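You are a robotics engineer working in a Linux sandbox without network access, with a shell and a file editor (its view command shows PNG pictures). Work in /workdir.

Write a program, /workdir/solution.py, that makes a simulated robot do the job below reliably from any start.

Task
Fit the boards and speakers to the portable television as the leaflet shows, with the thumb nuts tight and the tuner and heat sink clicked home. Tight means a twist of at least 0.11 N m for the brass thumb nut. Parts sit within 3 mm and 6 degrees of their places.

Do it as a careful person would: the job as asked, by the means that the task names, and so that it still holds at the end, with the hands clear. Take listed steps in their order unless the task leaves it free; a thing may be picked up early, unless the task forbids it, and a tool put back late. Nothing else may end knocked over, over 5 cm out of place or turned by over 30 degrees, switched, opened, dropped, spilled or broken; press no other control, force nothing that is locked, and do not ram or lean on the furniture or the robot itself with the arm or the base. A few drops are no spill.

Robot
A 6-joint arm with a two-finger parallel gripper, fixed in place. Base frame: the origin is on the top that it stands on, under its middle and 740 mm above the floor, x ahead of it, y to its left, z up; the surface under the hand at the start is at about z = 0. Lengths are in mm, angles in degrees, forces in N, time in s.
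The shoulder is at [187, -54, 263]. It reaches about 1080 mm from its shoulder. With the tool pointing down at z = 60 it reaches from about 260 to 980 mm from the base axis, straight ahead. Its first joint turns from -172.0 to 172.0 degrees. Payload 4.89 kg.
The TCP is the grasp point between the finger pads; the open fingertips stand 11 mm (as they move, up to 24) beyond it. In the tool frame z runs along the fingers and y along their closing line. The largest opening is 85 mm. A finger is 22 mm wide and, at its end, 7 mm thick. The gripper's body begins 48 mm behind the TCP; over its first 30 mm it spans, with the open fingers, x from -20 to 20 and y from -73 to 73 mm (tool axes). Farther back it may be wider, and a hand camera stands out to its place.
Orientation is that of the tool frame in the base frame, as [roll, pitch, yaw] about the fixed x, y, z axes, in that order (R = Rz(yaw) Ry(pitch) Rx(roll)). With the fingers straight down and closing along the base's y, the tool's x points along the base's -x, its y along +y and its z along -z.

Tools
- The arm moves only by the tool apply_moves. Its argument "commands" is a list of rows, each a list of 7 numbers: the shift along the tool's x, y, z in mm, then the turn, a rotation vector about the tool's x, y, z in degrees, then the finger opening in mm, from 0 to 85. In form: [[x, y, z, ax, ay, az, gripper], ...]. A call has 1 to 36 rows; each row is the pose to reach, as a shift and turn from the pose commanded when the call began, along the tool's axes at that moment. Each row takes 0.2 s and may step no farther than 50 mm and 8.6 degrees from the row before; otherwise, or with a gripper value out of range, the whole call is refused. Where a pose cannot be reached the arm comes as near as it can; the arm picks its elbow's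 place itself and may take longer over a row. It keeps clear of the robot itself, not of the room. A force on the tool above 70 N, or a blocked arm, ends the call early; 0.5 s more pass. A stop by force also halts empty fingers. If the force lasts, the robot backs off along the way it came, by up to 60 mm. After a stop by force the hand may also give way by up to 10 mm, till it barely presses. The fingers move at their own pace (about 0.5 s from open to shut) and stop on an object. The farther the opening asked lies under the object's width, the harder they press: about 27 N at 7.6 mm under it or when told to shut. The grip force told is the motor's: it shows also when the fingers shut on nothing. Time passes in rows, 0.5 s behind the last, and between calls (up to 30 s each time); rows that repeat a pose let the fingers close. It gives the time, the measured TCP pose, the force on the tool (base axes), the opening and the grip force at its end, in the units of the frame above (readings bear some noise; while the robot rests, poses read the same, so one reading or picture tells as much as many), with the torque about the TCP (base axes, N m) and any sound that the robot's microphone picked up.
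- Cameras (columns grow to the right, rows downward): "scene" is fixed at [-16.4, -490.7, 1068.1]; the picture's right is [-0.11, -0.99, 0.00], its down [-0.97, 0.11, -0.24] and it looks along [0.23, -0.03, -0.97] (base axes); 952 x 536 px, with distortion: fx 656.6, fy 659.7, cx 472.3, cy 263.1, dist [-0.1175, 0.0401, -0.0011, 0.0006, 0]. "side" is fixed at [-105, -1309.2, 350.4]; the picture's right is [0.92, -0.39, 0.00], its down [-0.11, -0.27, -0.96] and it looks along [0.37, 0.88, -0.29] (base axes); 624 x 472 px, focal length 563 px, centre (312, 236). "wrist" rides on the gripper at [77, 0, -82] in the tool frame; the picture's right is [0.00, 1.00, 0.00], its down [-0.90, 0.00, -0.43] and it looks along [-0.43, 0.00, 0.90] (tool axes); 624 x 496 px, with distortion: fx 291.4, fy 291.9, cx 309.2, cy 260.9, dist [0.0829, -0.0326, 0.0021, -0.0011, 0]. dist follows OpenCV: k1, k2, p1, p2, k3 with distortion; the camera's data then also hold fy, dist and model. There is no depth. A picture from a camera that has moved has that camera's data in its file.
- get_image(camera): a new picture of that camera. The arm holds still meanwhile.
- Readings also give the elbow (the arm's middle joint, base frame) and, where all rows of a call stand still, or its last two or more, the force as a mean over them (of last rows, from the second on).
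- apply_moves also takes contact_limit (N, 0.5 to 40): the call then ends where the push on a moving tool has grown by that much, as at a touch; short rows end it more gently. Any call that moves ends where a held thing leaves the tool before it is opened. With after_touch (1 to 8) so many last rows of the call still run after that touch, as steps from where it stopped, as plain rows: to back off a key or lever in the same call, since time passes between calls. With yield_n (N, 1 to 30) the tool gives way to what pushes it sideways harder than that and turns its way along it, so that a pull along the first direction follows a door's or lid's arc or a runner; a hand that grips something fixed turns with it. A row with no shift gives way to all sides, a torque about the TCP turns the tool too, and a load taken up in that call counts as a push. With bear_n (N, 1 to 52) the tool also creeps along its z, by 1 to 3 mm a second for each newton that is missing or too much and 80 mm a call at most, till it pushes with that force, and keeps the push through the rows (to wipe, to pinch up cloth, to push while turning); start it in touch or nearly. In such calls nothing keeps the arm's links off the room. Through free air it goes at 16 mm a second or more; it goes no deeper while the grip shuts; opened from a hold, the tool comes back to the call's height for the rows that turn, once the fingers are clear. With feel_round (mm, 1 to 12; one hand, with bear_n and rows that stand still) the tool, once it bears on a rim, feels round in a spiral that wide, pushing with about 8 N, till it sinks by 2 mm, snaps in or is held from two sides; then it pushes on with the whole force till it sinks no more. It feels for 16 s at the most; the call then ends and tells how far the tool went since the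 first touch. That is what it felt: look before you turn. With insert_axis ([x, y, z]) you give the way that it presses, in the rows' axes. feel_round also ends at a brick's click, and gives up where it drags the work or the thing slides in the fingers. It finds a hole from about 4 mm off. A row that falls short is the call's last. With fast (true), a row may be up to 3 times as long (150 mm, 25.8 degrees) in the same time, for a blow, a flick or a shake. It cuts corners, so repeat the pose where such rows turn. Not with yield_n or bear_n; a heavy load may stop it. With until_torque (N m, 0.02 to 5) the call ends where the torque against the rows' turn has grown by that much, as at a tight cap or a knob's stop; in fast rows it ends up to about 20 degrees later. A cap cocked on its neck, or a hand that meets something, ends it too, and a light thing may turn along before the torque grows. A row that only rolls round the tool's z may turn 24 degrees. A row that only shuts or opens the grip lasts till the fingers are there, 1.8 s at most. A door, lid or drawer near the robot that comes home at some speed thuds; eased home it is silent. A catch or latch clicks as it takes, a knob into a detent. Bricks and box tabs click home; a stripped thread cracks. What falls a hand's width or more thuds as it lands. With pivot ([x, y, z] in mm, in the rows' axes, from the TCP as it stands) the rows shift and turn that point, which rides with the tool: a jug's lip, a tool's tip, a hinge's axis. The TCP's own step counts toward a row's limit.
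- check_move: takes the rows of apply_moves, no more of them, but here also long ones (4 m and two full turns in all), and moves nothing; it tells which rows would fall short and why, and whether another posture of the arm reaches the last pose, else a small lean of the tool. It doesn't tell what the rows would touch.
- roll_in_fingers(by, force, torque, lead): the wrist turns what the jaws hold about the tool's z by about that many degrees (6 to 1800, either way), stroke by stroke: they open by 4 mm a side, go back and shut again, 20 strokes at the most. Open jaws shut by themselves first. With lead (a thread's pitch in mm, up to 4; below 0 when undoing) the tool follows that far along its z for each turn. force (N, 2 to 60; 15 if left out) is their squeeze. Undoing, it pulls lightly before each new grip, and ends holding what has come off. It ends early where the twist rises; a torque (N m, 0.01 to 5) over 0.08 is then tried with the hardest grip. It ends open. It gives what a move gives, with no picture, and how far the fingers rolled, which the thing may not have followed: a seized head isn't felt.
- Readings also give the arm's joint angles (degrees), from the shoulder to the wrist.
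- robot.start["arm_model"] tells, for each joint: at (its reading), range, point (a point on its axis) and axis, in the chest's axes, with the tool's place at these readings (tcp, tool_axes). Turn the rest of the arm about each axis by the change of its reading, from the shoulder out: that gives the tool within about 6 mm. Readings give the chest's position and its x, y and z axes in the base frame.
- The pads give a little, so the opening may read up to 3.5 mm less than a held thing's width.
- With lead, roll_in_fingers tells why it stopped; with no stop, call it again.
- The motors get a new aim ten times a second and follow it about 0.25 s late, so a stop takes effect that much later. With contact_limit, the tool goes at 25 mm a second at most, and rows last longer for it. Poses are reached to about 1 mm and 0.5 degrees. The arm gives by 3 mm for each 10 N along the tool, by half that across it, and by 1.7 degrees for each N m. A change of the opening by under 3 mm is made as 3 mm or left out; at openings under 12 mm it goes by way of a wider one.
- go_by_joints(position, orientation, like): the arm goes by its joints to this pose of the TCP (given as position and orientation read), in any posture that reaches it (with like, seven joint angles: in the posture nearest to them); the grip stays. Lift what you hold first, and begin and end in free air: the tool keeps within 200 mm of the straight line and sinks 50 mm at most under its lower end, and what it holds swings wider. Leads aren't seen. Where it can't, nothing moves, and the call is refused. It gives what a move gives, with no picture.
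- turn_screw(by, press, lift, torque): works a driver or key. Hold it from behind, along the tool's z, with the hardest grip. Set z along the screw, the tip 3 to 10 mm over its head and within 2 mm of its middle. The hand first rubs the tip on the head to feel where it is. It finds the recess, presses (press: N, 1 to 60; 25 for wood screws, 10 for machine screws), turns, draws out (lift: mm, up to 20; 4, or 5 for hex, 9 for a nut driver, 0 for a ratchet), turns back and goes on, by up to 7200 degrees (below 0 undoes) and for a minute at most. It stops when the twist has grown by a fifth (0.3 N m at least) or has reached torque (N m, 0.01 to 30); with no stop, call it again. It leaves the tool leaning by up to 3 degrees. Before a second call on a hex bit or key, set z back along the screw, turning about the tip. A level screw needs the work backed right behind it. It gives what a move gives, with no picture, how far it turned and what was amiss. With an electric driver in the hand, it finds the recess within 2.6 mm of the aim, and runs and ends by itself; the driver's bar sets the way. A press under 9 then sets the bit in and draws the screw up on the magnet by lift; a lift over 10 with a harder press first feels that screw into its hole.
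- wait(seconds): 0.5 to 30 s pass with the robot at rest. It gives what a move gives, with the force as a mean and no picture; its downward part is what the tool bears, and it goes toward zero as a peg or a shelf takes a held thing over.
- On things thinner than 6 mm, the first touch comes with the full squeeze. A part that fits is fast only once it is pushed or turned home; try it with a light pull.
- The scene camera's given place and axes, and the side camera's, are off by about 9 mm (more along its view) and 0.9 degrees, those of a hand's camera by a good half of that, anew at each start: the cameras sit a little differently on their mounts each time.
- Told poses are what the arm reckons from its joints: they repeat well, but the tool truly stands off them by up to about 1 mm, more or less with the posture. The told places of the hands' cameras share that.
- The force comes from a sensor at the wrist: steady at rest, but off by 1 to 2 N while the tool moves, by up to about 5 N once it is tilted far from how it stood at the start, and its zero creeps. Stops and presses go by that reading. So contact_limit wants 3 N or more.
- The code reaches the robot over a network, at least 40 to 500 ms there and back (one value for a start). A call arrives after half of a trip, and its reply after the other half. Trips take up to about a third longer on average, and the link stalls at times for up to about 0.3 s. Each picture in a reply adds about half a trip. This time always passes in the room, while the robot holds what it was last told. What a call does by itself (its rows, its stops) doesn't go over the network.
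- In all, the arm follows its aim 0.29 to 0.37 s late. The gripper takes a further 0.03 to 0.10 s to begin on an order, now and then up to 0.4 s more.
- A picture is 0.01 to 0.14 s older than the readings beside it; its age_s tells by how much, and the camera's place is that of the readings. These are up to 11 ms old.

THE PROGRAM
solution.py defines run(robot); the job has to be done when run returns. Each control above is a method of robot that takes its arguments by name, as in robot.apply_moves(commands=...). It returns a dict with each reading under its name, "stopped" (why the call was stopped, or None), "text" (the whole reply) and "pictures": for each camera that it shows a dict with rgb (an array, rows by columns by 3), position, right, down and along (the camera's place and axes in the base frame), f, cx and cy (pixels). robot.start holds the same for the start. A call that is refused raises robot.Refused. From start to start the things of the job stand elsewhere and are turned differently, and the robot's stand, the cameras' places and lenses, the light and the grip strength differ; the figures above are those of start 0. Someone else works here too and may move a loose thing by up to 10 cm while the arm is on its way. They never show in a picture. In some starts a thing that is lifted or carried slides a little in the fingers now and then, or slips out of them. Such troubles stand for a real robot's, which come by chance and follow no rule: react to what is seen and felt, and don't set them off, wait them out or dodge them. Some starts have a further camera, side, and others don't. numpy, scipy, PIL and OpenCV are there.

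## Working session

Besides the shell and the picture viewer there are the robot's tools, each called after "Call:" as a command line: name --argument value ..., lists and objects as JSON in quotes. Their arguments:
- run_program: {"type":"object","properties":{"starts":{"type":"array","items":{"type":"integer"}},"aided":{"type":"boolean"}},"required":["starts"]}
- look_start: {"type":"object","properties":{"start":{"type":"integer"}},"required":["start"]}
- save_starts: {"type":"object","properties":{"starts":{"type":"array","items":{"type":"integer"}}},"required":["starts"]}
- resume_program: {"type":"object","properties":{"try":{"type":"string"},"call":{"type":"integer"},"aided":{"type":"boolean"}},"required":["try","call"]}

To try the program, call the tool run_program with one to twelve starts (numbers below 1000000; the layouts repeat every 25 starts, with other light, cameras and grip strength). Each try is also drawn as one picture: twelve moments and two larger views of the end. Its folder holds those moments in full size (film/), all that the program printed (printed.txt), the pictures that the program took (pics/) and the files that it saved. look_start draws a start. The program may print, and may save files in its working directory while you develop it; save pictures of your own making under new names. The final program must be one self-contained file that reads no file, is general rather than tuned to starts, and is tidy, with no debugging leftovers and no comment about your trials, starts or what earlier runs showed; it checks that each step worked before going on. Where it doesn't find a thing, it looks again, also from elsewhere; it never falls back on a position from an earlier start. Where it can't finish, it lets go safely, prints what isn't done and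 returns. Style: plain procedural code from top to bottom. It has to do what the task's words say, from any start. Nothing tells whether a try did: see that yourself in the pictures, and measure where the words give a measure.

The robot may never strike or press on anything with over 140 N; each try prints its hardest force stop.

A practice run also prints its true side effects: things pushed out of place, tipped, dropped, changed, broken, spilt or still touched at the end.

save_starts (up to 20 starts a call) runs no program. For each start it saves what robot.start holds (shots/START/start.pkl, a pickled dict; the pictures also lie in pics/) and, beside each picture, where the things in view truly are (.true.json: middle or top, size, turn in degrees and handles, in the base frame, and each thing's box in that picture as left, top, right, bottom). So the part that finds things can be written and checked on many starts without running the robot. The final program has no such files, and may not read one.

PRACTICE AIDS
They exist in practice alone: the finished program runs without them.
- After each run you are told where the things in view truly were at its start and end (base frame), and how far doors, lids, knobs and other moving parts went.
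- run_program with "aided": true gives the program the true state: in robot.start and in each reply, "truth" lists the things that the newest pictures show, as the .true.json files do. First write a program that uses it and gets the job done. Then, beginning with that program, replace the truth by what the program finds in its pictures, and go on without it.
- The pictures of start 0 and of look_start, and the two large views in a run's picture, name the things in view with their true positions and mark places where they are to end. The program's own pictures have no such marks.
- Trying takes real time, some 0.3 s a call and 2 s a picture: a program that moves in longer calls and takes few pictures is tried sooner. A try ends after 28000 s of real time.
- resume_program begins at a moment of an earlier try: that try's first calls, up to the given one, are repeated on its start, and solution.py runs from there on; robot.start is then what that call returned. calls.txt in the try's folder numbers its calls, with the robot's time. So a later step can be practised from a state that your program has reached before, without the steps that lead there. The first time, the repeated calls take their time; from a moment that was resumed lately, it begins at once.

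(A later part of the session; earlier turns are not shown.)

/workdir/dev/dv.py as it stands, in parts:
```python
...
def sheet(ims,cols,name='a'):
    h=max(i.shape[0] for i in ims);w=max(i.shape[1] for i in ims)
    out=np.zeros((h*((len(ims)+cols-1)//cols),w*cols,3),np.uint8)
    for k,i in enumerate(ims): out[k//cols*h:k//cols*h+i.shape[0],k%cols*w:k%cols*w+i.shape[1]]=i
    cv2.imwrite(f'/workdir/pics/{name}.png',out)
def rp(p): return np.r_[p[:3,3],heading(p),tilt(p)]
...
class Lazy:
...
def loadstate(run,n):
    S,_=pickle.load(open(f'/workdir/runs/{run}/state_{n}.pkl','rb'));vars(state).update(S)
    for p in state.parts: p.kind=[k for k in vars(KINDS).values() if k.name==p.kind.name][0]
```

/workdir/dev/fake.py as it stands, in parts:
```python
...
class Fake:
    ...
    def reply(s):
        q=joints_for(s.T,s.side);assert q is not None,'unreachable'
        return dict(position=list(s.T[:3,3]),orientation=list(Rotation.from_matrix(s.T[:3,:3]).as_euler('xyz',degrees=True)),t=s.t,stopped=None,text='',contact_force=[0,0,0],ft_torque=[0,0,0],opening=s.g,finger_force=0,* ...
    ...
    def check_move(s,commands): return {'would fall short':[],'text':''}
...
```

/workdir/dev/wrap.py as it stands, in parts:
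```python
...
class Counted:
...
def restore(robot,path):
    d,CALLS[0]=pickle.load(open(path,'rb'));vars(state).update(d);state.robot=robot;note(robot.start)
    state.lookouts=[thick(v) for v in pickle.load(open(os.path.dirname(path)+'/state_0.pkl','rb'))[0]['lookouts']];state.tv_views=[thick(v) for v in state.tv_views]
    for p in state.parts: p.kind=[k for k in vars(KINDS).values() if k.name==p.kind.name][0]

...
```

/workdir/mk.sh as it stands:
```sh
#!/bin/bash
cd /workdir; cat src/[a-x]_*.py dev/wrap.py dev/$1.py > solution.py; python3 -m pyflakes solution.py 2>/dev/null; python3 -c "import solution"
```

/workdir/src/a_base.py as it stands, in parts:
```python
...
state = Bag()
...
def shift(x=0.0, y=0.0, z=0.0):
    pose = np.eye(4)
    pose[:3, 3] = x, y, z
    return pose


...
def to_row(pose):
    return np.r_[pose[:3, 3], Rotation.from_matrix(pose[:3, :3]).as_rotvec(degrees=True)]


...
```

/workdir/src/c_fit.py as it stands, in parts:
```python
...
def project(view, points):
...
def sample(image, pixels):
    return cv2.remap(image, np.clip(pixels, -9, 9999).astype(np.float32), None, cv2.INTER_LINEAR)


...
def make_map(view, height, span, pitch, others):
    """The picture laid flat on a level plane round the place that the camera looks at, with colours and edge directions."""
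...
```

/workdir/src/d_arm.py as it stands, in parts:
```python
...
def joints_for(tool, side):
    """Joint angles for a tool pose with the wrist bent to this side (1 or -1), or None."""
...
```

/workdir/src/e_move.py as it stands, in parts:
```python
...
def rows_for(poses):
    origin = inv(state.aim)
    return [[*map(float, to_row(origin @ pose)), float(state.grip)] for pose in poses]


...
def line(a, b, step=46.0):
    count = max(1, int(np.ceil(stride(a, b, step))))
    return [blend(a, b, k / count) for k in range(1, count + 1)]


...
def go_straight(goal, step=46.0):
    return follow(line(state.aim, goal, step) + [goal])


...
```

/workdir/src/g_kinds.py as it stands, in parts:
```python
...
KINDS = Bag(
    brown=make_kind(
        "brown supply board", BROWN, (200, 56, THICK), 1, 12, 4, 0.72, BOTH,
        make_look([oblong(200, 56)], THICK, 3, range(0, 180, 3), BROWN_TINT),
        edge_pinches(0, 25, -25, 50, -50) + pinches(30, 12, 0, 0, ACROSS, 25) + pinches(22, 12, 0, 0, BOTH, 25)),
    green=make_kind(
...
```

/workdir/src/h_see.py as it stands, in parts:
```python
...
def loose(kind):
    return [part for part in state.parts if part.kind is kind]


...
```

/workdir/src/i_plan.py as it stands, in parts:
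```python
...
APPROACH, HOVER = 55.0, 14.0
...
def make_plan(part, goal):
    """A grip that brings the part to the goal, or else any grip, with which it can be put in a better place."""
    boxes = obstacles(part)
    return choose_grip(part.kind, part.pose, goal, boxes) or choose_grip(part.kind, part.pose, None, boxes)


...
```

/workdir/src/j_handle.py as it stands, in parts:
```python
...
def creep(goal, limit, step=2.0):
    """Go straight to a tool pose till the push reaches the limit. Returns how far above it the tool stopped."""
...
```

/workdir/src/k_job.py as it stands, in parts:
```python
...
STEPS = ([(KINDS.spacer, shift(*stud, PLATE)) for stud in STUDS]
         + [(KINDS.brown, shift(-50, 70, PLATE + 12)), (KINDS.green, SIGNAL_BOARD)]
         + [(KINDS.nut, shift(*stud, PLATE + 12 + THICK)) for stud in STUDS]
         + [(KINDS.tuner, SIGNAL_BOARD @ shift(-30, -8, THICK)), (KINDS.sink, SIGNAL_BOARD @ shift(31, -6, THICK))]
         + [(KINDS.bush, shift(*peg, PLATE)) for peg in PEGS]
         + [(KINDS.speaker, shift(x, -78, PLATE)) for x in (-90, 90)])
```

View /workdir/runs/021_start275/film.png

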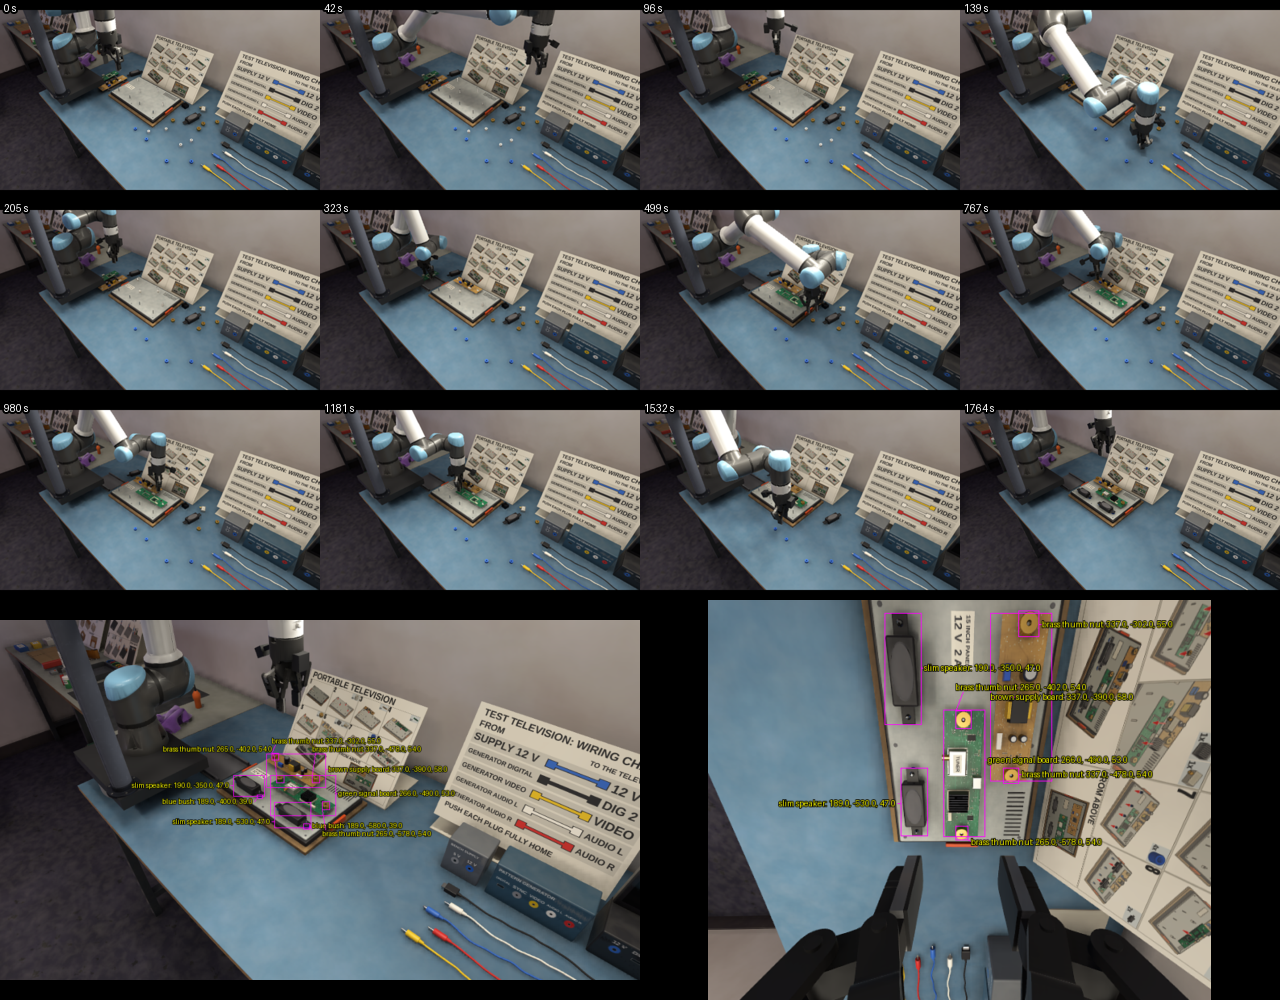

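```bash
cd /workdir/runs && sed -n '44,54p;66,73p;84,122p' 021_start275/log.txt | cut -c1-170; grep -h "^\[.*\] tv \[" 021_start275/log.txt | cut -c1-80 | head -8;  grep -h calibrated 021*/log.txt
```

```text
[108 169] look white spacer [ 198.5  -813.84    0.      0.      0.  ] 0.91 grip 0.0 13 cost 9.04 1
[109 169] hover [ 198.31 -813.53    0.   -120.      0.  ] 0.93
[111 173] creep [0.23 0.18 0.1 ] [0.9, 0.1, -0.2]  None
[113 174] grip 12.8 21.9 [1.0, 0.1, -0.2] [-0.22  0.7   0.    0.    0.    0.  ] 0.77
[114 175] creep [ 0.23  0.18 -0.2 ] [-0.9, 0.6, 0.3]  None
[117 181] hand [-0.05  0.02 -0.03  0.    0.02  0.  ] 0.59 12.8
[117 181] tv [-0.03  0.47  0.21  0.02 -0.01 -0.02] 0.84
[119 184] creep [ 0.02 -0.44 23.44] [-0.4, 0.7, -0.3] stopped in row 5: the force on None
[119 184] BLOCKED 21.94
[120 184]   ! apply_moves stopped in row 3: it sank and bears again, or is held from two sides; the commanded pose is now the measured one None [ 264. -578.   60.]
[120 192] felt [ -0.38   0.37 -22.6 ] [2.2, -0.5, 0.3] stopped in row 3: it sank and bears again, or is held from two sides; the commanded pose is now the measured one
[148 230] KEPT 5
[156 250] look green signal board [232.25 -89.6   14.88  -0.41   0.68] 0.92 grip 4.6 56 cost 12.27 -1
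[157 250] hover [231.96 -90.13  15.33  -0.3    0.17] 0.9
[159 253] creep [ 0.58 -0.29  0.42] [-0.4, 0.3, 0.3]  None
[161 255] grip 56.0 31.1 [-0.4, 0.0, 4.1] [ 0.13 -0.45  0.06  0.05 -0.08 -0.45] 0.77
[162 256] creep [ 0.48 -0.29 -7.38] [0.3, -0.2, -0.3] stopped in row 1: the force on None
[162 256] MISSED
[170 270] search green signal board 1 1 34
[200 346] KEPT 6
[205 358] look brass thumb nut [ 239.61 -670.93    0.      0.      0.  ] 0.95 grip 10.0 19.4 cost 13.74 -1
[206 358] hover [ 239.32 -671.04    0.    -45.      0.  ] 0.89
[208 362] creep [-0.26 -0.27 -0.5 ] [1.5, -0.3, -0.6]  None
[210 363] grip 20.0 25.7 [1.2, 0.2, -0.9] [-0.34 -0.1   0.    0.    0.    0.  ] 0.81
[211 364] creep [-0.46 -0.47  0.1 ] [0.9, 0.4, -0.6]  None
[213 364]   ! apply_moves stopped in row 7: the held thing left the tool; the commanded pose is now the measured one None [ 250. -655.  117.]
[213 367] CARRY FAILED 46 stopped in row 7: the held thing left the tool; the commanded pose is now the measured one 10.8 [ 250.5 -655.3  117.2  138.6  168.2]
[213 367] SLIP [ 250.5 -655.3  117.2  138.6  168.2]
[219 376] search brass thumb nut 3 4 22
[219 376] suspect brass thumb nut [ 192.21 -180.31   11.  ] 0.92
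[225 385] stray brass thumb nut [(143, 0.25), (136, 0.23), (136, 0.2), (45, 0.18), (45, 0.14), (44, 0.14), (90, 0.08)] [ 175.75 -176.16   21.71  179.96  142.67] 0.48
[227 398] look brass thumb nut [ 175.75 -176.16   21.71  179.96  142.67] 0.48 grip 93.52 19.4 cost 299.47 1
[228 398] hover [ 176.53 -176.     20.38   -0.05  143.6 ] 0.45
[230 402] creep [0.33 0.45 0.02] [-0.2, 0.0, 0.3]  None
[232 403] grip 10.8 0.1 [-0.9, -0.2, 0.7] [-0.07  0.06  0.01 -0.   -0.05 -0.  ] 0.29
[232 403] MISSED
[240 416] search brass thumb nut 3 4 200
[240 416] suspect brass thumb nut [ 245.97 -476.04   54.6 ] 0.55
[246 427] stray brass thumb nut [(90, 0.17), (49, 0.15), (90, 0.14), (90, 0.14), (48, 0.14), (44, 0.13), (139, 0.12)] [ 230.1  -468.83   63.54    1.03   90.  ] 0.35
[246 427] NOT SEEN brass thumb nut
[249 437] search brass thumb nut 3 4 200
[249 437] suspect brass thumb nut [ 306.21 -456.04   41.  ] 0.71
[255 448] stray brass thumb nut [(90, 0.15), (90, 0.11), (140, 0.1), (137, 0.09), (43, 0.09), (42, 0.09), (44, 0.09)] [ 293.04 -459.53   43.7  -179.33   90.01] 0.37
[255 448] NOT SEEN brass thumb nut
[258 459] search brass thumb nut 3 4 200
[258 459] suspect brass thumb nut [ 350.36 -585.51   41.  ] 0.61
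[264 472] stray brass thumb nut [(90, 0.29), (90, 0.28), (136, 0.23), (90, 0.19), (43, 0.17), (43, 0.16), (134, 0.13)] [ 348.78 -582.2    43.71  -90.05   90.03] 0.54
[267 489] look brass thumb nut [ 348.78 -582.2    43.71  -90.05   90.03] 0.54 grip 33.0 19.4 cost 50.76 -1
[268 489] hover [ 349.04 -582.46   44.18  -90.21   89.57] 0.41
[270 493] creep [-0.28  0.03 -0.39] [1.5, 0.2, -1.0]  None
[272 494] grip 10.8 0.1 [1.5, 0.3, -0.8] [ 0.04 -0.07  0.    0.    0.03 -0.  ] 0.56
[272 494] MISSED
[280 504] stray brass thumb nut [(0, 0.48), (136, 0.35), (46, 0.33), (140, 0.33), (180, 0.32), (180, 0.31), (133, 0.3)] [ 238.72 -671.73    0.     -0.      0.  ] 0.84
[282 517] look brass thumb nut [ 238.72 -671.73    0.     -0.      0.  ] 0.84 grip 10.0 19.4 cost 15.96 -1
[283 517] hover [ 238.81 -671.11    0.   -120.      0.  ] 0.88
[285 520] creep [-0.18 -0.    0.52] [0.3, 0.5, 0.0]  None
[287 521] grip 18.5 22.5 [0.7, 0.3, 0.0] [-0.    0.61  0.   -0.    0.    0.  ] 0.62
[288 523] creep [-0.08 -0.1  -0.28] [0.4, 0.6, -1.3]  None
[51 86] tv [ 1.13  0.47  0.02 -0.01 -0.01  0.  ] 0.82
[73 116] tv [ 0.53 -0.2   0.3  -0.01 -0.01 -0.06] 0.88
[95 150] tv [-0.04 -0.53  0.31  0.06 -0.02  0.01] 0.77
[117 181] tv [-0.03  0.47  0.21  0.02 -0.01 -0.02] 0.84
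[140 222] tv [-0.24 -1.03 -0.74 -0.02 -0.02 -0.06] 0.77
[192 336] tv [ 0.06 -0.01 -0.15 -0.   -0.   -0.01] 0.77
[333 635] tv [-1.17  0.38 -0.07 -0.02 -0.01 -0.04] 0.8
[369 848] tv [ 0.26 -0.31  0.06 -0.01  0.03 -0.06] 0.88
[16 23] calibrated [ 267.73 -440.17    0.    -90.28    0.  ] [-1.22 -4.19 -0.32  0.53  0.16  0.13] 0.77 [ 0.02 -0.07]
[16 26] calibrated [499.3  -51.85   0.   -45.57   0.  ] [ 2.2   4.17 -9.26 -0.16  0.12  0.16] 0.77 [-0.   -0.04]
[16 23] calibrated [ 316.77 -389.77    0.    -90.48    0.  ] [-0.5  -0.77  9.36 -0.37 -0.13 -0.08] 0.77 [-0.03 -0.01]
[16 27] calibrated [ 709.92 -317.09    0.    179.99    0.  ] [-2.35  2.55  6.31 -0.16 -0.31 -0.21] 0.78 [-0.03 -0.01]
```

```bash
cd /workdir/runs && sed -n '213,220p' 021_start275/calls.txt | cut -c1-200; sed -n '232,240p' 021_start275/calls.txt | cut -c1-160; grep -n "  ! \|SLIP\|MISSED\|MOVED\|NOT S\|NO PLAN\|NO WAY\|BLOCKED\|PUT ASIDE\|CARRY\|suspect\|felt\|SHORT" 021_start281/log.txt | grep -v twist | cut -c1-170; cd ../dev; cat > w6.py <<'EOF'
from dv import *
L=Lazy(sys.argv[1]);a,b=L[int(sys.argv[2])],L[int(sys.argv[3])]
print(to_row(inv(a.tool)@b.tool))
f=make_map(b,8,1.1*b.eye[2,3],1.2,[])
A=sample(a.log,project(a,f.points));B=sample(b.log,project(b,f.points));d=cv2.GaussianBlur(B-A,(0,0),1.2);m=np.median(d[f.visible>.5],0);print(m)
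d=(d-m)*(f.visible>.99)[...,None]
ys,xs=np.nonzero(f.visible>.5);c=lambda im:im[ys.min():ys.max(),xs.min():xs.max()]
sheet([c(np.clip(np.exp(B)-10,0,255).astype(np.uint8)[:,:,::-1]),c(np.clip(128+400*d,0,255).astype(np.uint8)[:,:,::-1])],2)
EOF
python3 w6.py 021_start275 200 240
```

```text
213 366.6 s apply_moves
214 366.6 s check_move
215 369.1 s apply_moves
216 373.7 s go_by_joints
217 373.8 s check_move
218 375.9 s apply_moves
219 376.0 s get_image
220 379.6 s check_move
232 402.8 s get_image
233 404.0 s apply_moves
234 405.5 s apply_moves
235 405.7 s check_move
236 408.2 s apply_moves
237 412.7 s go_by_joints
238 412.8 s check_move
239 416.5 s apply_moves
240 416.6 s get_image
38:[91 149] MISSED
60:[140 231] BLOCKED 21.94
61:[141 231]   ! apply_moves stopped in row 3: it sank and bears again, or is held from two sides; the commanded pose is now the measured one None [ 314. -528.   60.]
62:[141 239] felt [ -1.28   0.63 -22.7 ] [1.9, 0.0, 0.4] stopped in row 3: it sank and bears again, or is held from two sides; the commanded pose is now the measured one
64:[144 242] NOT SEATED
95:[220 372] BLOCKED 7.68
96:[221 372]   ! apply_moves stopped in row 3: it sank and bears again, or is held from two sides; the commanded pose is now the measured one None [ 387. -251.   82.]
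97:[221 376] felt [ 0.17 -0.1  -4.  ] [0.0, 0.1, 1.0] stopped in row 3: it sank and bears again, or is held from two sides; the commanded pose is now the measured one
157:[342 1141]   ! apply_moves stopped in row 20: the force on the tool changed by as much as was asked; the commanded pose now lies on the row's line, as far along as th
166:[362 1168]   ! apply_moves stopped in row 17: the held thing left the tool; the commanded pose is now the measured one thud [ 326. -611.  120.]
167:[362 1172] CARRY FAILED 4 stopped in row 17: the held thing left the tool; the commanded pose is now the measured one 20.8 [ 325.7  -610.9   119.6    14.9   179.78]
168:[362 1172] SLIP [ 325.7  -610.9   119.6    14.9   179.78]
170:[365 1175] suspect heat sink [-310.91  -25.17    9.  ] 0.71
172:[373 1199] NOT SEEN heat sink
174:[377 1230] suspect heat sink [131.35   3.24   9.  ] 0.7
175:[377 1230] NOT SEEN heat sink
177:[380 1236] suspect heat sink [132.21   4.4    9.  ] 0.74
178:[380 1236] suspect heat sink [157.34  23.54   9.  ] 0.63
179:[380 1236] NOT SEEN heat sink
181:[383 1243] suspect heat sink [128.62   0.81   9.  ] 0.69
182:[383 1243] suspect heat sink [157.34  22.35   9.  ] 0.6
183:[383 1243] suspect heat sink [ -9.14 -93.66  69.  ] 0.57
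184:[383 1243] NOT SEEN heat sink
186:[386 1249] suspect heat sink [125.05  18.04   9.  ] 0.85
187:[386 1249] suspect heat sink [152.57  33.59   9.  ] 0.77
188:[386 1249] suspect heat sink [ -4.2  -92.15  69.  ] 0.72
189:[386 1249] suspect heat sink [ 85.39 -36.41  69.  ] 0.72
190:[386 1249] NOT SEEN heat sink
192:[389 1255] suspect heat sink [126.21  19.25   9.  ] 0.84
193:[389 1255] suspect heat sink [152.54  36.01   9.  ] 0.76
194:[389 1255] suspect heat sink [ -5.22 -93.13  69.  ] 0.73
195:[389 1255] suspect heat sink [ 83.37 -37.39  69.  ] 0.7
196:[389 1255] suspect heat sink [120.21  13.38  69.  ] 0.63
198:[392 1265] NO PLAN heat sink [ 117.51   26.77   84.07 -136.15    0.  ]
200:[398 1277] NO PLAN heat sink [108.02  26.04  81.77 -31.11  19.27]
202:[404 1296] NO PLAN heat sink [100.78  16.72  72.82 -91.09  19.09]
203:[405 1296] SHORT would fall short: row 1, 2 (row 1: the arm would meet the robot's body; short by 9.0 mm and 0.0 degrees; no clear posture reaches the last pose from 
204:[406 1296] SHORT would fall short: row 2, 3, 4, 5 (row 2: the arm would meet the robot's body; short by 4.0 mm and 3.0 degrees; no clear posture reaches the last pose
205:[410 1321] SHORT would fall short: row 24, 25, 26 (row 24: the arm would meet the robot's body; short by 4.0 mm and 2.0 degrees; no clear posture reaches the last pos
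206:[411 1321] SHORT would fall short: row 30, 31, 32 (row 30: the arm would meet the robot's body; short by 11.0 mm and 2.0 degrees; no clear posture reaches the last po
207:[412 1321] SHORT would fall short: row 26, 27 (row 26: the arm would meet the robot's body; short by 14.0 mm and 8.0 degrees; no clear posture reaches the last pose f
208:[413 1321] SHORT would fall short: row 31, 32, 33 (row 31: the arm would meet the robot's body; short by 13.0 mm and 2.0 degrees; no clear posture reaches the last po
209:[417 1330] SHORT would fall short: row 11, 12 (row 11: the arm would meet the robot's body; short by 9.0 mm and 2.0 degrees; no clear posture reaches the last pose fr
210:[418 1330] SHORT would fall short: row 14, 15 (row 14: the arm would meet the robot's body; short by 15.0 mm and 4.0 degrees; no clear posture reaches the last pose f
211:[418 1330] NOT SEEN heat sink
222:[441 1380]   ! apply_moves stopped in row 17: the force on the tool changed by as much as was asked; the commanded pose now lies on the row's line, as far along as th
234:[464 1417] BLOCKED 16.16
235:[465 1417]   ! apply_moves stopped in row 3: the force on the tool passed its limit at 70 N (the readings are from after the stop); the commanded pose is now the meas
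236:[465 1421] felt [ -0.49   0.7  -19.2 ] [4.7, -10.6, -4.9] stopped in row 3: the force on the tool passed its limit at 70 N (the readings are from after the stop); the
257:[509 1486] BLOCKED 16.02
258:[510 1486]   ! apply_moves stopped in row 3: it sank and bears again, or is held from two sides; the commanded pose is now the measured one None [ 239. -429.   60.]
259:[510 1496] felt [ -0.24   0.76 -17.  ] [1.8, -1.1, 0.9] stopped in row 3: it sank and bears again, or is held from two sides; the commanded pose is now the measured o
270:[532 1527] BLOCKED 16.01
271:[533 1527]   ! apply_moves stopped in row 3: it sank and bears again, or is held from two sides; the commanded pose is now the measured one None [ 238. -530.   60.]
272:[533 1535] felt [ -0.1    0.97 -16.9 ] [2.6, -1.3, 0.2] stopped in row 3: it sank and bears again, or is held from two sides; the commanded pose is now the measured o
280:[552 1557]   ! apply_moves stopped in row 7: the held thing left the tool; the commanded pose is now the measured one None [422.  38. 112.]
281:[552 1559] CARRY FAILED 4 stopped in row 7: the held thing left the tool; the commanded pose is now the measured one 24.8 [ 422.2   38.4  112.2 -145.   179.9]
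282:[552 1559] SLIP [ 422.2   38.4  112.2 -145.   179.9]
284:[555 1564] suspect slim speaker [284.16 -77.81  16.  ] 1.08
286:[561 1576] NOT SEEN slim speaker
288:[564 1599] suspect slim speaker [281.14 -78.31  16.  ] 1.08
289:[564 1599] suspect slim speaker [ 231.87 -149.87   16.  ] 0.61
295:[577 1641] MISSED
297:[582 1648] suspect slim speaker [280.4  -79.14  16.  ] 1.08
298:[582 1648] suspect slim speaker [ 231.13 -150.71   16.  ] 0.6
302:[591 1685] MOVED
304:[594 1689] suspect slim speaker [281.14 -77.97  16.  ] 1.08
305:[594 1689] suspect slim speaker [ 231.86 -149.54   16.  ] 0.62
309:[603 1735] MOVED
311:[606 1739] suspect slim speaker [280.24 -78.26  16.  ] 1.08
312:[606 1739] suspect slim speaker [ 230.97 -149.83   16.  ] 0.6
318:[619 1786] MISSED
320:[624 1794] suspect slim speaker [280.78 -78.43  16.  ] 1.08
321:[624 1794] suspect slim speaker [ 231.51 -150.     16.  ] 0.61
325:[633 1835] MOVED
327:[636 1840] suspect slim speaker [280.19 -78.05  16.  ] 1.08
328:[636 1840] suspect slim speaker [ 230.91 -149.61   16.  ] 0.61
330:[642 1853] NOT SEEN slim speaker
332:[645 1881] suspect slim speaker [281.11 -78.25  16.  ] 1.08
333:[645 1881] suspect slim speaker [ 231.84 -149.82   16.  ] 0.62
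334:[645 1881] suspect slim speaker [ 326.86 -152.16   16.  ] 0.59
336:[651 1894] NOT SEEN slim speaker
338:[654 1922] suspect slim speaker [281.39 -76.42  16.  ] 1.08
339:[654 1922] suspect slim speaker [ 235.63 -150.33   16.  ] 0.64
340:[654 1922] suspect slim speaker [ 323.62 -152.68   16.  ] 0.61
341:[654 1922] suspect slim speaker [476.47  -1.78  12.  ] 0.53
348:[668 1976] CARRY FAILED 0 None 74.0 [457.4  15.1  34.8 129.5 147. ]
351:[673 1997] PUT ASIDE [  76.25 -508.15    3.02  134.51    0.22] 0
373:[722 2110] NOT SEATED
[ 0.27 -0.5  -0.24 -0.15 -0.1   0.19]
[-0.12 -0.12 -0.12]
```

View /workdir/pics/a.png

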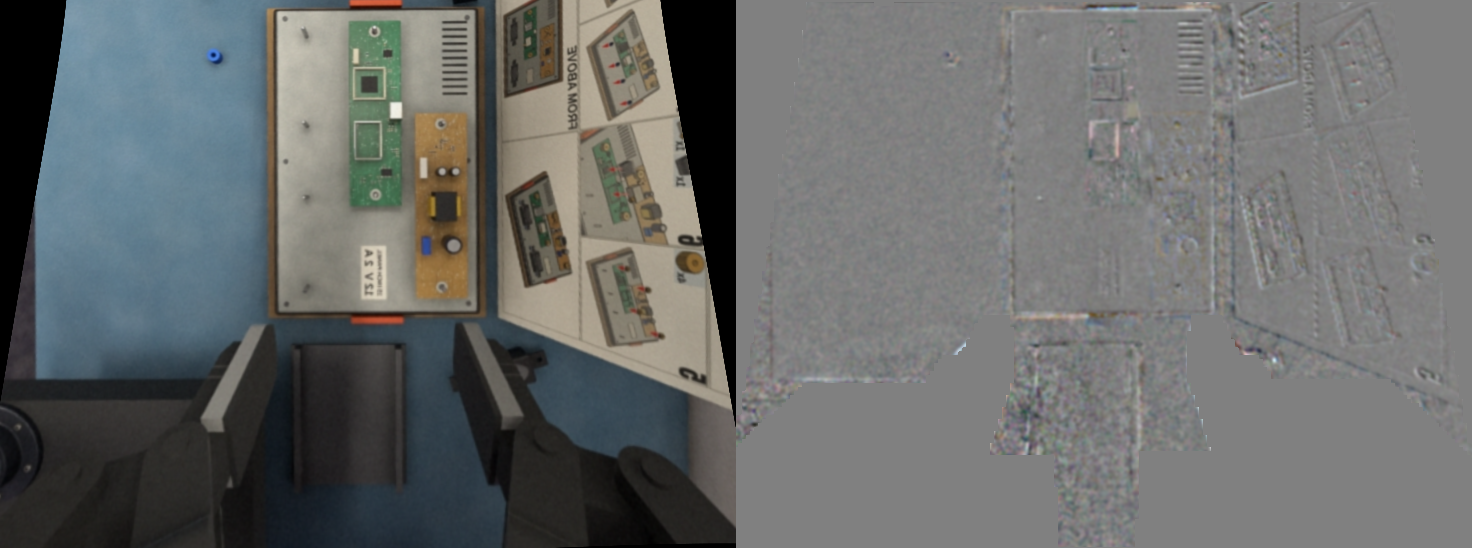

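```bash
cd /workdir/runs && sed -n '/KEPT 16/,$p' 021_start287/log.txt | cut -c1-190 | head -40;  grep -n "  ! \|SLIP\|MISSED\|MOVED\|NOT S\|NO PLAN\|NO WAY\|BLOCKED\|PUT ASIDE\|CARRY\|felt\|SHORT" 021_start287/log.txt | grep -v twist | cut -c1-150 | head -20; grep -h "stray slim\|stray heat" 021_start281/log.txt | cut -c1-200; sed -n '370,376p' 021_start281/log.txt | cut -c1-200
```

```text
[430 1340] KEPT 16
[436 1357] look slim speaker [ 992.67 -447.54    0.     35.86    0.  ] 0.67 grip 53.0 74 cost 87.1 1
[437 1357] hover [ 992.54 -447.54    0.     35.91    0.  ] 0.73
[439 1362] creep [ 2.41  0.72 11.21] [0.7, 0.8, 0.2]  None
[439 1362] MISSED
[445 1376] search slim speaker 2 2 34
[451 1388] stray slim speaker [(0, 0.59), (0, 0.59), (180, 0.48), (180, 0.48), (4, 0.45), (180, 0.44), (6, 0.43)] [ 992.88 -447.83    0.   -144.13    0.  ] 0.71
[454 1416] look slim speaker [ 992.88 -447.83    0.   -144.13    0.  ] 0.71 grip 53.0 74 cost 90.78 1
[455 1416] hover [ 992.6  -447.4     0.     35.85    0.  ] 0.75
[457 1421] creep [ 2.46  0.47 11.88] [0.9, 0.8, 0.0]  None
[457 1421] MISSED
[463 1435] search slim speaker 2 2 34
[469 1446] stray slim speaker [(0, 0.59), (0, 0.59), (180, 0.48), (180, 0.48), (5, 0.45), (180, 0.44), (0, 0.43)] [ 992.94 -447.73    0.   -144.12    0.  ] 0.72
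[472 1473] look slim speaker [ 992.94 -447.73    0.   -144.12    0.  ] 0.72 grip 53.0 74 cost 90.79 1
[473 1473] hover [ 992.54 -447.16    0.     35.96    0.  ] 0.72
[475 1478] creep [ 2.98 -0.02 12.15] [1.5, 0.8, -0.8]  None
[475 1478] MISSED
[481 1492] search slim speaker 2 2 34
[487 1504] stray slim speaker [(0, 0.59), (0, 0.59), (180, 0.47), (180, 0.47), (5, 0.44), (180, 0.44), (0, 0.42)] [ 992.79 -447.51    0.     35.85    0.  ] 0.72
[490 1532] look slim speaker [ 992.79 -447.51    0.     35.85    0.  ] 0.72 grip 53.0 74 cost 90.7 1
[491 1532] hover [ 992.61 -447.49    0.     35.99    0.  ] 0.73
[493 1537] creep [ 2.54  0.56 11.21] [1.1, 0.9, -0.6]  None
[493 1537] MISSED
[499 1551] search slim speaker 2 2 34
[505 1563] stray slim speaker [(0, 0.59), (0, 0.59), (4, 0.48), (180, 0.48), (180, 0.48), (0, 0.44), (180, 0.43)] [ 993.1  -447.86    0.   -144.13    0.  ] 0.72
[508 1589] look slim speaker [ 993.1  -447.86    0.   -144.13    0.  ] 0.72 grip 53.0 74 cost 90.78 1
[509 1589] hover [ 992.27 -447.35    0.     35.86    0.  ] 0.7
[511 1593] creep [ 2.72  0.04 11.38] [1.0, 0.6, -0.7]  None
[511 1593] MISSED
[517 1608] search slim speaker 2 2 34
[523 1620] stray slim speaker [(0, 0.59), (0, 0.59), (180, 0.48), (180, 0.48), (5, 0.45), (180, 0.44), (0, 0.44)] [ 993.21 -447.46    0.   -144.14    0.  ] 0.72
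[526 1646] look slim speaker [ 993.21 -447.46    0.   -144.14    0.  ] 0.72 grip 53.0 74 cost 90.7 1
[527 1646] hover [ 992.78 -447.5     0.     35.82    0.  ] 0.74
[529 1651] creep [ 2.33 -0.23 10.64] [0.4, 0.6, -0.5]  None
[529 1651] MISSED
[535 1665] search slim speaker 2 2 34
[541 1677] stray slim speaker [(0, 0.59), (0, 0.59), (180, 0.48), (180, 0.48), (180, 0.43), (6, 0.43), (0, 0.42)] [ 993.12 -447.65    0.     35.83    0.  ] 0.72
[544 1706] look slim speaker [ 993.12 -447.65    0.     35.83    0.  ] 0.72 grip 53.0 74 cost 90.66 1
[545 1706] hover [ 992.79 -447.41    0.     35.79    0.  ] 0.75
[547 1711] creep [ 2.1  -0.07 11.09] [0.5, 0.8, -0.8]  None
42:[97 174] BLOCKED 21.35
43:[98 174]   ! apply_moves stopped in row 3: it sank and bears again, or is held from two sides; the commanded pose is now the measured one None [ 74
44:[98 181] felt [ -0.44  -0.88 -22.4 ] [0.7, 0.5, 0.3] stopped in row 3: it sank and bears again, or is held from two sides; the commanded pose is no
145:[310 1134]   ! apply_moves stopped in row 21: the force on the tool changed by as much as was asked; the commanded pose now lies on the row's line
157:[334 1175]   ! apply_moves stopped in row 21: the force on the tool changed by as much as was asked; the commanded pose now lies on the row's line
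169:[357 1218] BLOCKED 8.03
170:[358 1218]   ! apply_moves stopped in row 3: it sank and bears again, or is held from two sides; the commanded pose is now the measured one None [
171:[358 1225] felt [ 0.26  0.58 -9.4 ] [2.2, 0.1, 0.9] stopped in row 3: it sank and bears again, or is held from two sides; the commanded pose is no
207:[439 1362] MISSED
213:[457 1421] MISSED
219:[475 1478] MISSED
225:[493 1537] MISSED
231:[511 1593] MISSED
237:[529 1651] MISSED
243:[547 1711] MISSED
249:[565 1770] MISSED
255:[583 1833] MISSED
261:[601 1896] MISSED
267:[619 1958] MISSED
273:[637 2019] MISSED
[373 1199] stray heat sink [(90, 0.1), (90, 0.1), (90, 0.1), (90, 0.1), (90, 0.09), (90, 0.09), (90, 0.08)] [-279.81  -37.87   22.98   53.82   90.  ] 0.25
[392 1265] stray heat sink [(0, 0.29), (0, 0.27), (0, 0.27), (18, 0.25), (18, 0.25), (180, 0.23), (180, 0.23)] [ 117.51   26.77   84.07 -136.15    0.  ] 0.42
[398 1277] stray heat sink [(19, 0.32), (19, 0.32), (0, 0.24), (0, 0.22), (0, 0.22), (20, 0.21), (20, 0.21)] [108.02  26.04  81.77 -31.11  19.27] 0.44
[404 1296] stray heat sink [(19, 0.26), (21, 0.26), (21, 0.26), (19, 0.26), (0, 0.24), (0, 0.23), (0, 0.23)] [100.78  16.72  72.82 -91.09  19.09] 0.37
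[427 1346] stray heat sink [(0, 0.6), (0, 0.6), (0, 0.49), (90, 0.49), (90, 0.48), (16, 0.47), (16, 0.47)] [ 329.81 -646.9     0.    107.14    0.  ] 0.71
[561 1576] stray slim speaker [(90, 0.08), (180, 0.07), (22, 0.07), (0, 0.07), (16, 0.07), (15, 0.07), (90, 0.07)] [325.66 -42.42  65.52  -8.62  90.  ] 0.25
[570 1611] stray slim speaker [(95, 0.28), (174, 0.23), (92, 0.22), (93, 0.21), (94, 0.19), (86, 0.19), (173, 0.18)] [ 241.09 -130.16   19.77   92.06   95.16] 0.39
[588 1660] stray slim speaker [(95, 0.26), (92, 0.24), (94, 0.22), (92, 0.21), (174, 0.19), (90, 0.19), (169, 0.17)] [ 240.93 -129.86   20.35   92.03   95.19] 0.38
[600 1702] stray slim speaker [(96, 0.24), (92, 0.22), (174, 0.22), (93, 0.21), (90, 0.2), (173, 0.19), (90, 0.18)] [ 202.73 -127.21   21.63  -90.75   96.42] 0.44
[612 1752] stray slim speaker [(95, 0.26), (92, 0.23), (90, 0.21), (173, 0.19), (92, 0.19), (180, 0.17), (169, 0.16)] [ 240.91 -129.48   19.42   92.27   94.98] 0.38
[630 1806] stray slim speaker [(95, 0.27), (93, 0.22), (93, 0.22), (96, 0.21), (90, 0.21), (92, 0.21), (180, 0.21)] [ 241.23 -129.87   20.15   92.29   95.27] 0.42
[642 1853] stray slim speaker [(93, 0.23), (91, 0.21), (90, 0.2), (173, 0.2), (90, 0.19), (90, 0.19), (90, 0.17)] [ 237.7  -128.38   20.8   -82.85   92.84] 0.35
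[651 1894] stray slim speaker [(90, 0.17), (90, 0.17), (94, 0.16), (94, 0.16), (93, 0.15), (20, 0.15), (90, 0.15)] [ 352.08 -122.08   30.99  -82.46   90.  ] 0.26
[660 1936] stray slim speaker [(90, 0.39), (90, 0.38), (93, 0.38), (97, 0.37), (90, 0.36), (97, 0.35), (171, 0.27)] [ 478.67  -10.25   17.   -140.56   90.  ] 0.54
[681 2011] stray slim speaker [(0, 0.6), (0, 0.6), (0, 0.59), (7, 0.55), (9, 0.51), (180, 0.44), (180, 0.44)] [  75.61 -507.96    0.    -45.48    0.  ] 0.67
[706 2065] stray slim speaker [(6, 0.57), (0, 0.53), (173, 0.44), (173, 0.44), (173, 0.44), (0, 0.39), (18, 0.38)] [ 399.82 -678.17   -0.57 -108.75    6.25] 0.67
[728 2117] stray slim speaker [(5, 0.54), (6, 0.54), (5, 0.52), (0, 0.52), (174, 0.47), (174, 0.43), (174, 0.42)] [ 237.54 -480.18   34.52  -90.98    4.93] 0.64
[717 2103] tv [ 0.33  0.9  -0.12  0.   -0.   -0.01] 0.75
[719 2108] creep [ 0.62 -0.67  3.  ] [0.5, -0.2, -0.4] stopped in row 9: the force on None
[722 2110] seat [ 0.2   0.56  2.44 -1.48  0.81 -0.3 ] 0.46 3.69
[722 2110] NOT SEATED
[728 2117] stray slim speaker [(5, 0.54), (6, 0.54), (5, 0.52), (0, 0.52), (174, 0.47), (174, 0.43), (174, 0.42)] [ 237.54 -480.18   34.52  -90.98    4.93] 0.64
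```

```bash
cd /workdir/dev && cat > w7.py <<'EOF'
from dv import *
loadstate('021_start287',16)
part=max(loose(KINDS.speaker),key=lambda p:p.pose[0,3]);goal=state.tv@STEPS[16][1]
plan=make_plan(part,goal);print(plan.pick.joints,joints_for(plan.pick.pose@shift(0,0,-APPROACH),1),joints_for(plan.pick.pose@shift(0,0,-16),1),rp(plan.pick.pose))
print(rp(part.pose),[rp(p.pose) for p in loose(KINDS.speaker)])
EOF
python3 w7.py; python3 - <<'EOF'
import pickle
s=pickle.load(open('/workdir/shots/12/start.pkl','rb'))
for j in s['arm_model']['joints'] if 'joints' in s['arm_model'] else [s['arm_model']]: print(j)
EOF
grep -h "creep" ../runs/021_start275/log.txt | tail -7 | cut -c1-100
```

```text
[ -28.53   90.8    19.    154.84  108.73 -162.23] [ -27.31   78.17   40.6   163.51  109.59 -161.31] [ -28.19   86.23   27.19  158.38  108.97 -161.97] [ 988.61 -441.32   33.16  -54.13  132.  ]
[ 992.76 -447.06    0.     35.87    0.  ] [array([ 404.63, -432.21,    0.  ,   -3.68,    0.  ]), array([ 992.76, -447.06,    0.  ,   35.87,    0.  ])]
{'at': [-42.48, -4.03, 0.0, 116.68, 112.68, 90.01, -42.5], 'range': [[-170.0, 170.0], [-95.0, 112.0], [0.0, 0.0], [2.0, 164.0], [-66.0, 273.0], [-170.0, 170.0], [-175.0, 175.0]], 'point': [[60.0, 0.0, 0.0], [153.2, 101.8, 0.0], [153.2, 101.8, 0.0], [42.7, 25.3, 424.0], [309.5, -219.0, 273.0], [395.3, -125.3, 273.0], [469.1, -192.9, 173.1]], 'axis': [[0.0, 0.0, 1.0], [0.6753, 0.7376, 0.0], [0.0, 0.0, 0.0], [0.6753, 0.7376, 0.0], [-0.6753, -0.7376, 0.0], [-0.7376, 0.6753, -0.0005], [0.0003, -0.0004, -1.0]], 'slides': [False, False, False, False, False, False, False], 'tcp': [469.1, -192.9, 31.0], 'tool_axes': [[-1.0, -0.0003, -0.0003], [-0.0003, 1.0, -0.0004], [0.0003, -0.0004, -1.0]]}
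[625 1696] creep [ 0.24 -0.12  0.42] [0.6, 0.5, 1.9]  None
[639 1714] creep [ 0.57 -0.38  0.11] [0.7, 0.2, -0.1]  None
[642 1717] creep [ 0.47 -0.38  0.61] [-0.1, 0.3, -0.5]  None
[647 1728] creep [ 0.11 -0.18  1.79] [0.4, -0.1, -0.1] stopped in row 9: the force on None
[661 1746] creep [ 0.84 -0.25  0.  ] [0.5, -0.3, 0.5]  None
[664 1748] creep [ 0.04 -0.65 -0.4 ] [0.2, -0.3, -1.3]  None
[669 1759] creep [-0.25 -0.23  1.57] [0.7, -0.9, -0.4] stopped in row 9: the force on None
```

```bash
cd /workdir && cat > dev/m8.py <<'EOF'
def run(robot):
    robot=Counted(robot);restore(robot,'/workdir/runs/021_start287/state_16.pkl');state.aim=state.tool;state.grip=85
    print(state.joints)
    t=state.aim@shift(0,0,30)
    print(robot.check_move(commands=rows_for(line(state.aim,t,5)))['text'][:600])
    creep(t,6,5);print(state.reply['text'][:900])
    state.aim=state.tool
    go_straight(state.aim@shift(0,0,8),2);print(state.joints,state.reply['text'][:300])
EOF
./mk.sh m8
```

```text
(no output)
```

Call:
resume_program --try "021_start287" --call 438 --aided true

```text
start 287: the program ran to its end; ended at 1364 s after 3 calls; force stops 0; side effects: bp power is still touched; picture: runs/022_start287/film.png
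truly, at the start (base frame, mm): white spacer middle [516.0, -119.0, 6.0], turned 106.0 degrees; blue bush middle [300.0, -264.0, 5.0], turned 167.0 degrees; white spacer middle [441.0, -75.0, 6.0], turned 141.0 degrees; blue bush middle [608.0, -65.0, 5.0], turned 162.0 degrees; white spacer middle [604.0, -139.0, 6.0], turned 79.0 degrees; blue bush middle [529.0, -78.0, 5.0], turned 72.0 degrees; white spacer middle [483.0, -248.0, 6.0], turned 26.0 degrees; blue bush middle [469.0, -141.0, 5.0], turned -161.0 degrees; slim speaker middle [993.0, -448.0, 12.0], turned -144.0 degrees; slim speaker middle [405.0, -432.0, 12.0], turned 176.0 degrees; brown supply board middle [970.0, -282.0, 28.0], turned -90.0 degrees; green signal board middle [1060.0, -282.0, 23.0], turned -90.0 degrees; brass thumb nut middle [330.0, -326.0, 7.0], turned 118.0 degrees; brass thumb nut middle [438.0, -498.0, 7.0], turned -15.0 degrees; brass thumb nut middle [314.0, -371.0, 7.0], turned 128.0 degrees; brass thumb nut middle [376.0, -365.0, 7.0], turned -115.0 degrees
truly, at the end (base frame, mm): white spacer middle [748.0, -316.0, 40.0], turned 145.0 degrees; blue bush middle [570.0, -239.0, 39.0], turned -131.0 degrees; white spacer middle [572.0, -315.0, 40.0], turned 141.0 degrees; blue bush middle [850.0, -239.0, 39.0], turned 99.0 degrees; white spacer middle [849.0, -387.0, 39.0], turned 139.0 degrees; blue bush middle [750.0, -239.0, 39.0], turned 71.0 degrees; white spacer middle [672.0, -387.0, 40.0], turned -3.0 degrees; blue bush middle [670.0, -239.0, 39.0], turned 170.0 degrees; slim speaker middle [993.0, -448.0, 12.0], turned -144.0 degrees; slim speaker middle [405.0, -432.0, 12.0], turned 176.0 degrees; brown supply board middle [761.0, -388.0, 58.0], turned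 180.0 degrees; green signal board middle [660.0, -315.0, 53.0], turned 180.0 degrees; brass thumb nut middle [748.0, -315.0, 55.0], turned 78.0 degrees; brass thumb nut middle [848.0, -387.0, 54.0], turned 46.0 degrees; brass thumb nut middle [572.0, -315.0, 54.0], turned 139.0 degrees; brass thumb nut middle [672.0, -387.0, 54.0], turned -151.0 degrees
[ -28.    83.2   32.5  160.6  109.1 -161.9]
every row is in reach
t: 1362.0
position: [991.4, -441.8, 43.4]
orientation: [-179.7, -48.6, -54.2]
contact_force: [0.8, 0.8, -0.4]
ft_torque: [-0.1, 0.01, -0.09]
opening: 85.3
finger_force: 0.1
joint angles: [-28.5, 90.5, 0.0, 18.6, 154.8, 108.7, -162.4]
elbow: [437.1, -197.0, 259.9]
joints allow a turn about the tool's z of: [330.0, -10.0]
the forearm leant on something, up to 41 N
chest position: [-0.3, 0.1, 263.0]
chest axes: [[1.0, 0.0, 0.001], [0.0, 1.0, -0.0005], [-0.001, 0.0005, 1.0]]
hardest press of base, trunk or arm so far: 41 N
[ -28.7   93.5   12.5  152.1  108.5 -162.5] t: 1363.9
position: [996.2, -446.9, 44.4]
orientation: [-179.4, -49.0, -54.4]
contact_force: [0.9, 0.9, -0.2]
ft_torque: [-0.09, 0.04, -0.1]
opening: 85.3
finger_force: 0.1
joint angles: [-28.7, 93.5, 0.0, 12.5, 152.1, 108.5, -162.5]
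elbow: [435.9, -197.3, 236.9]
joints allow a turn about the tool's
```

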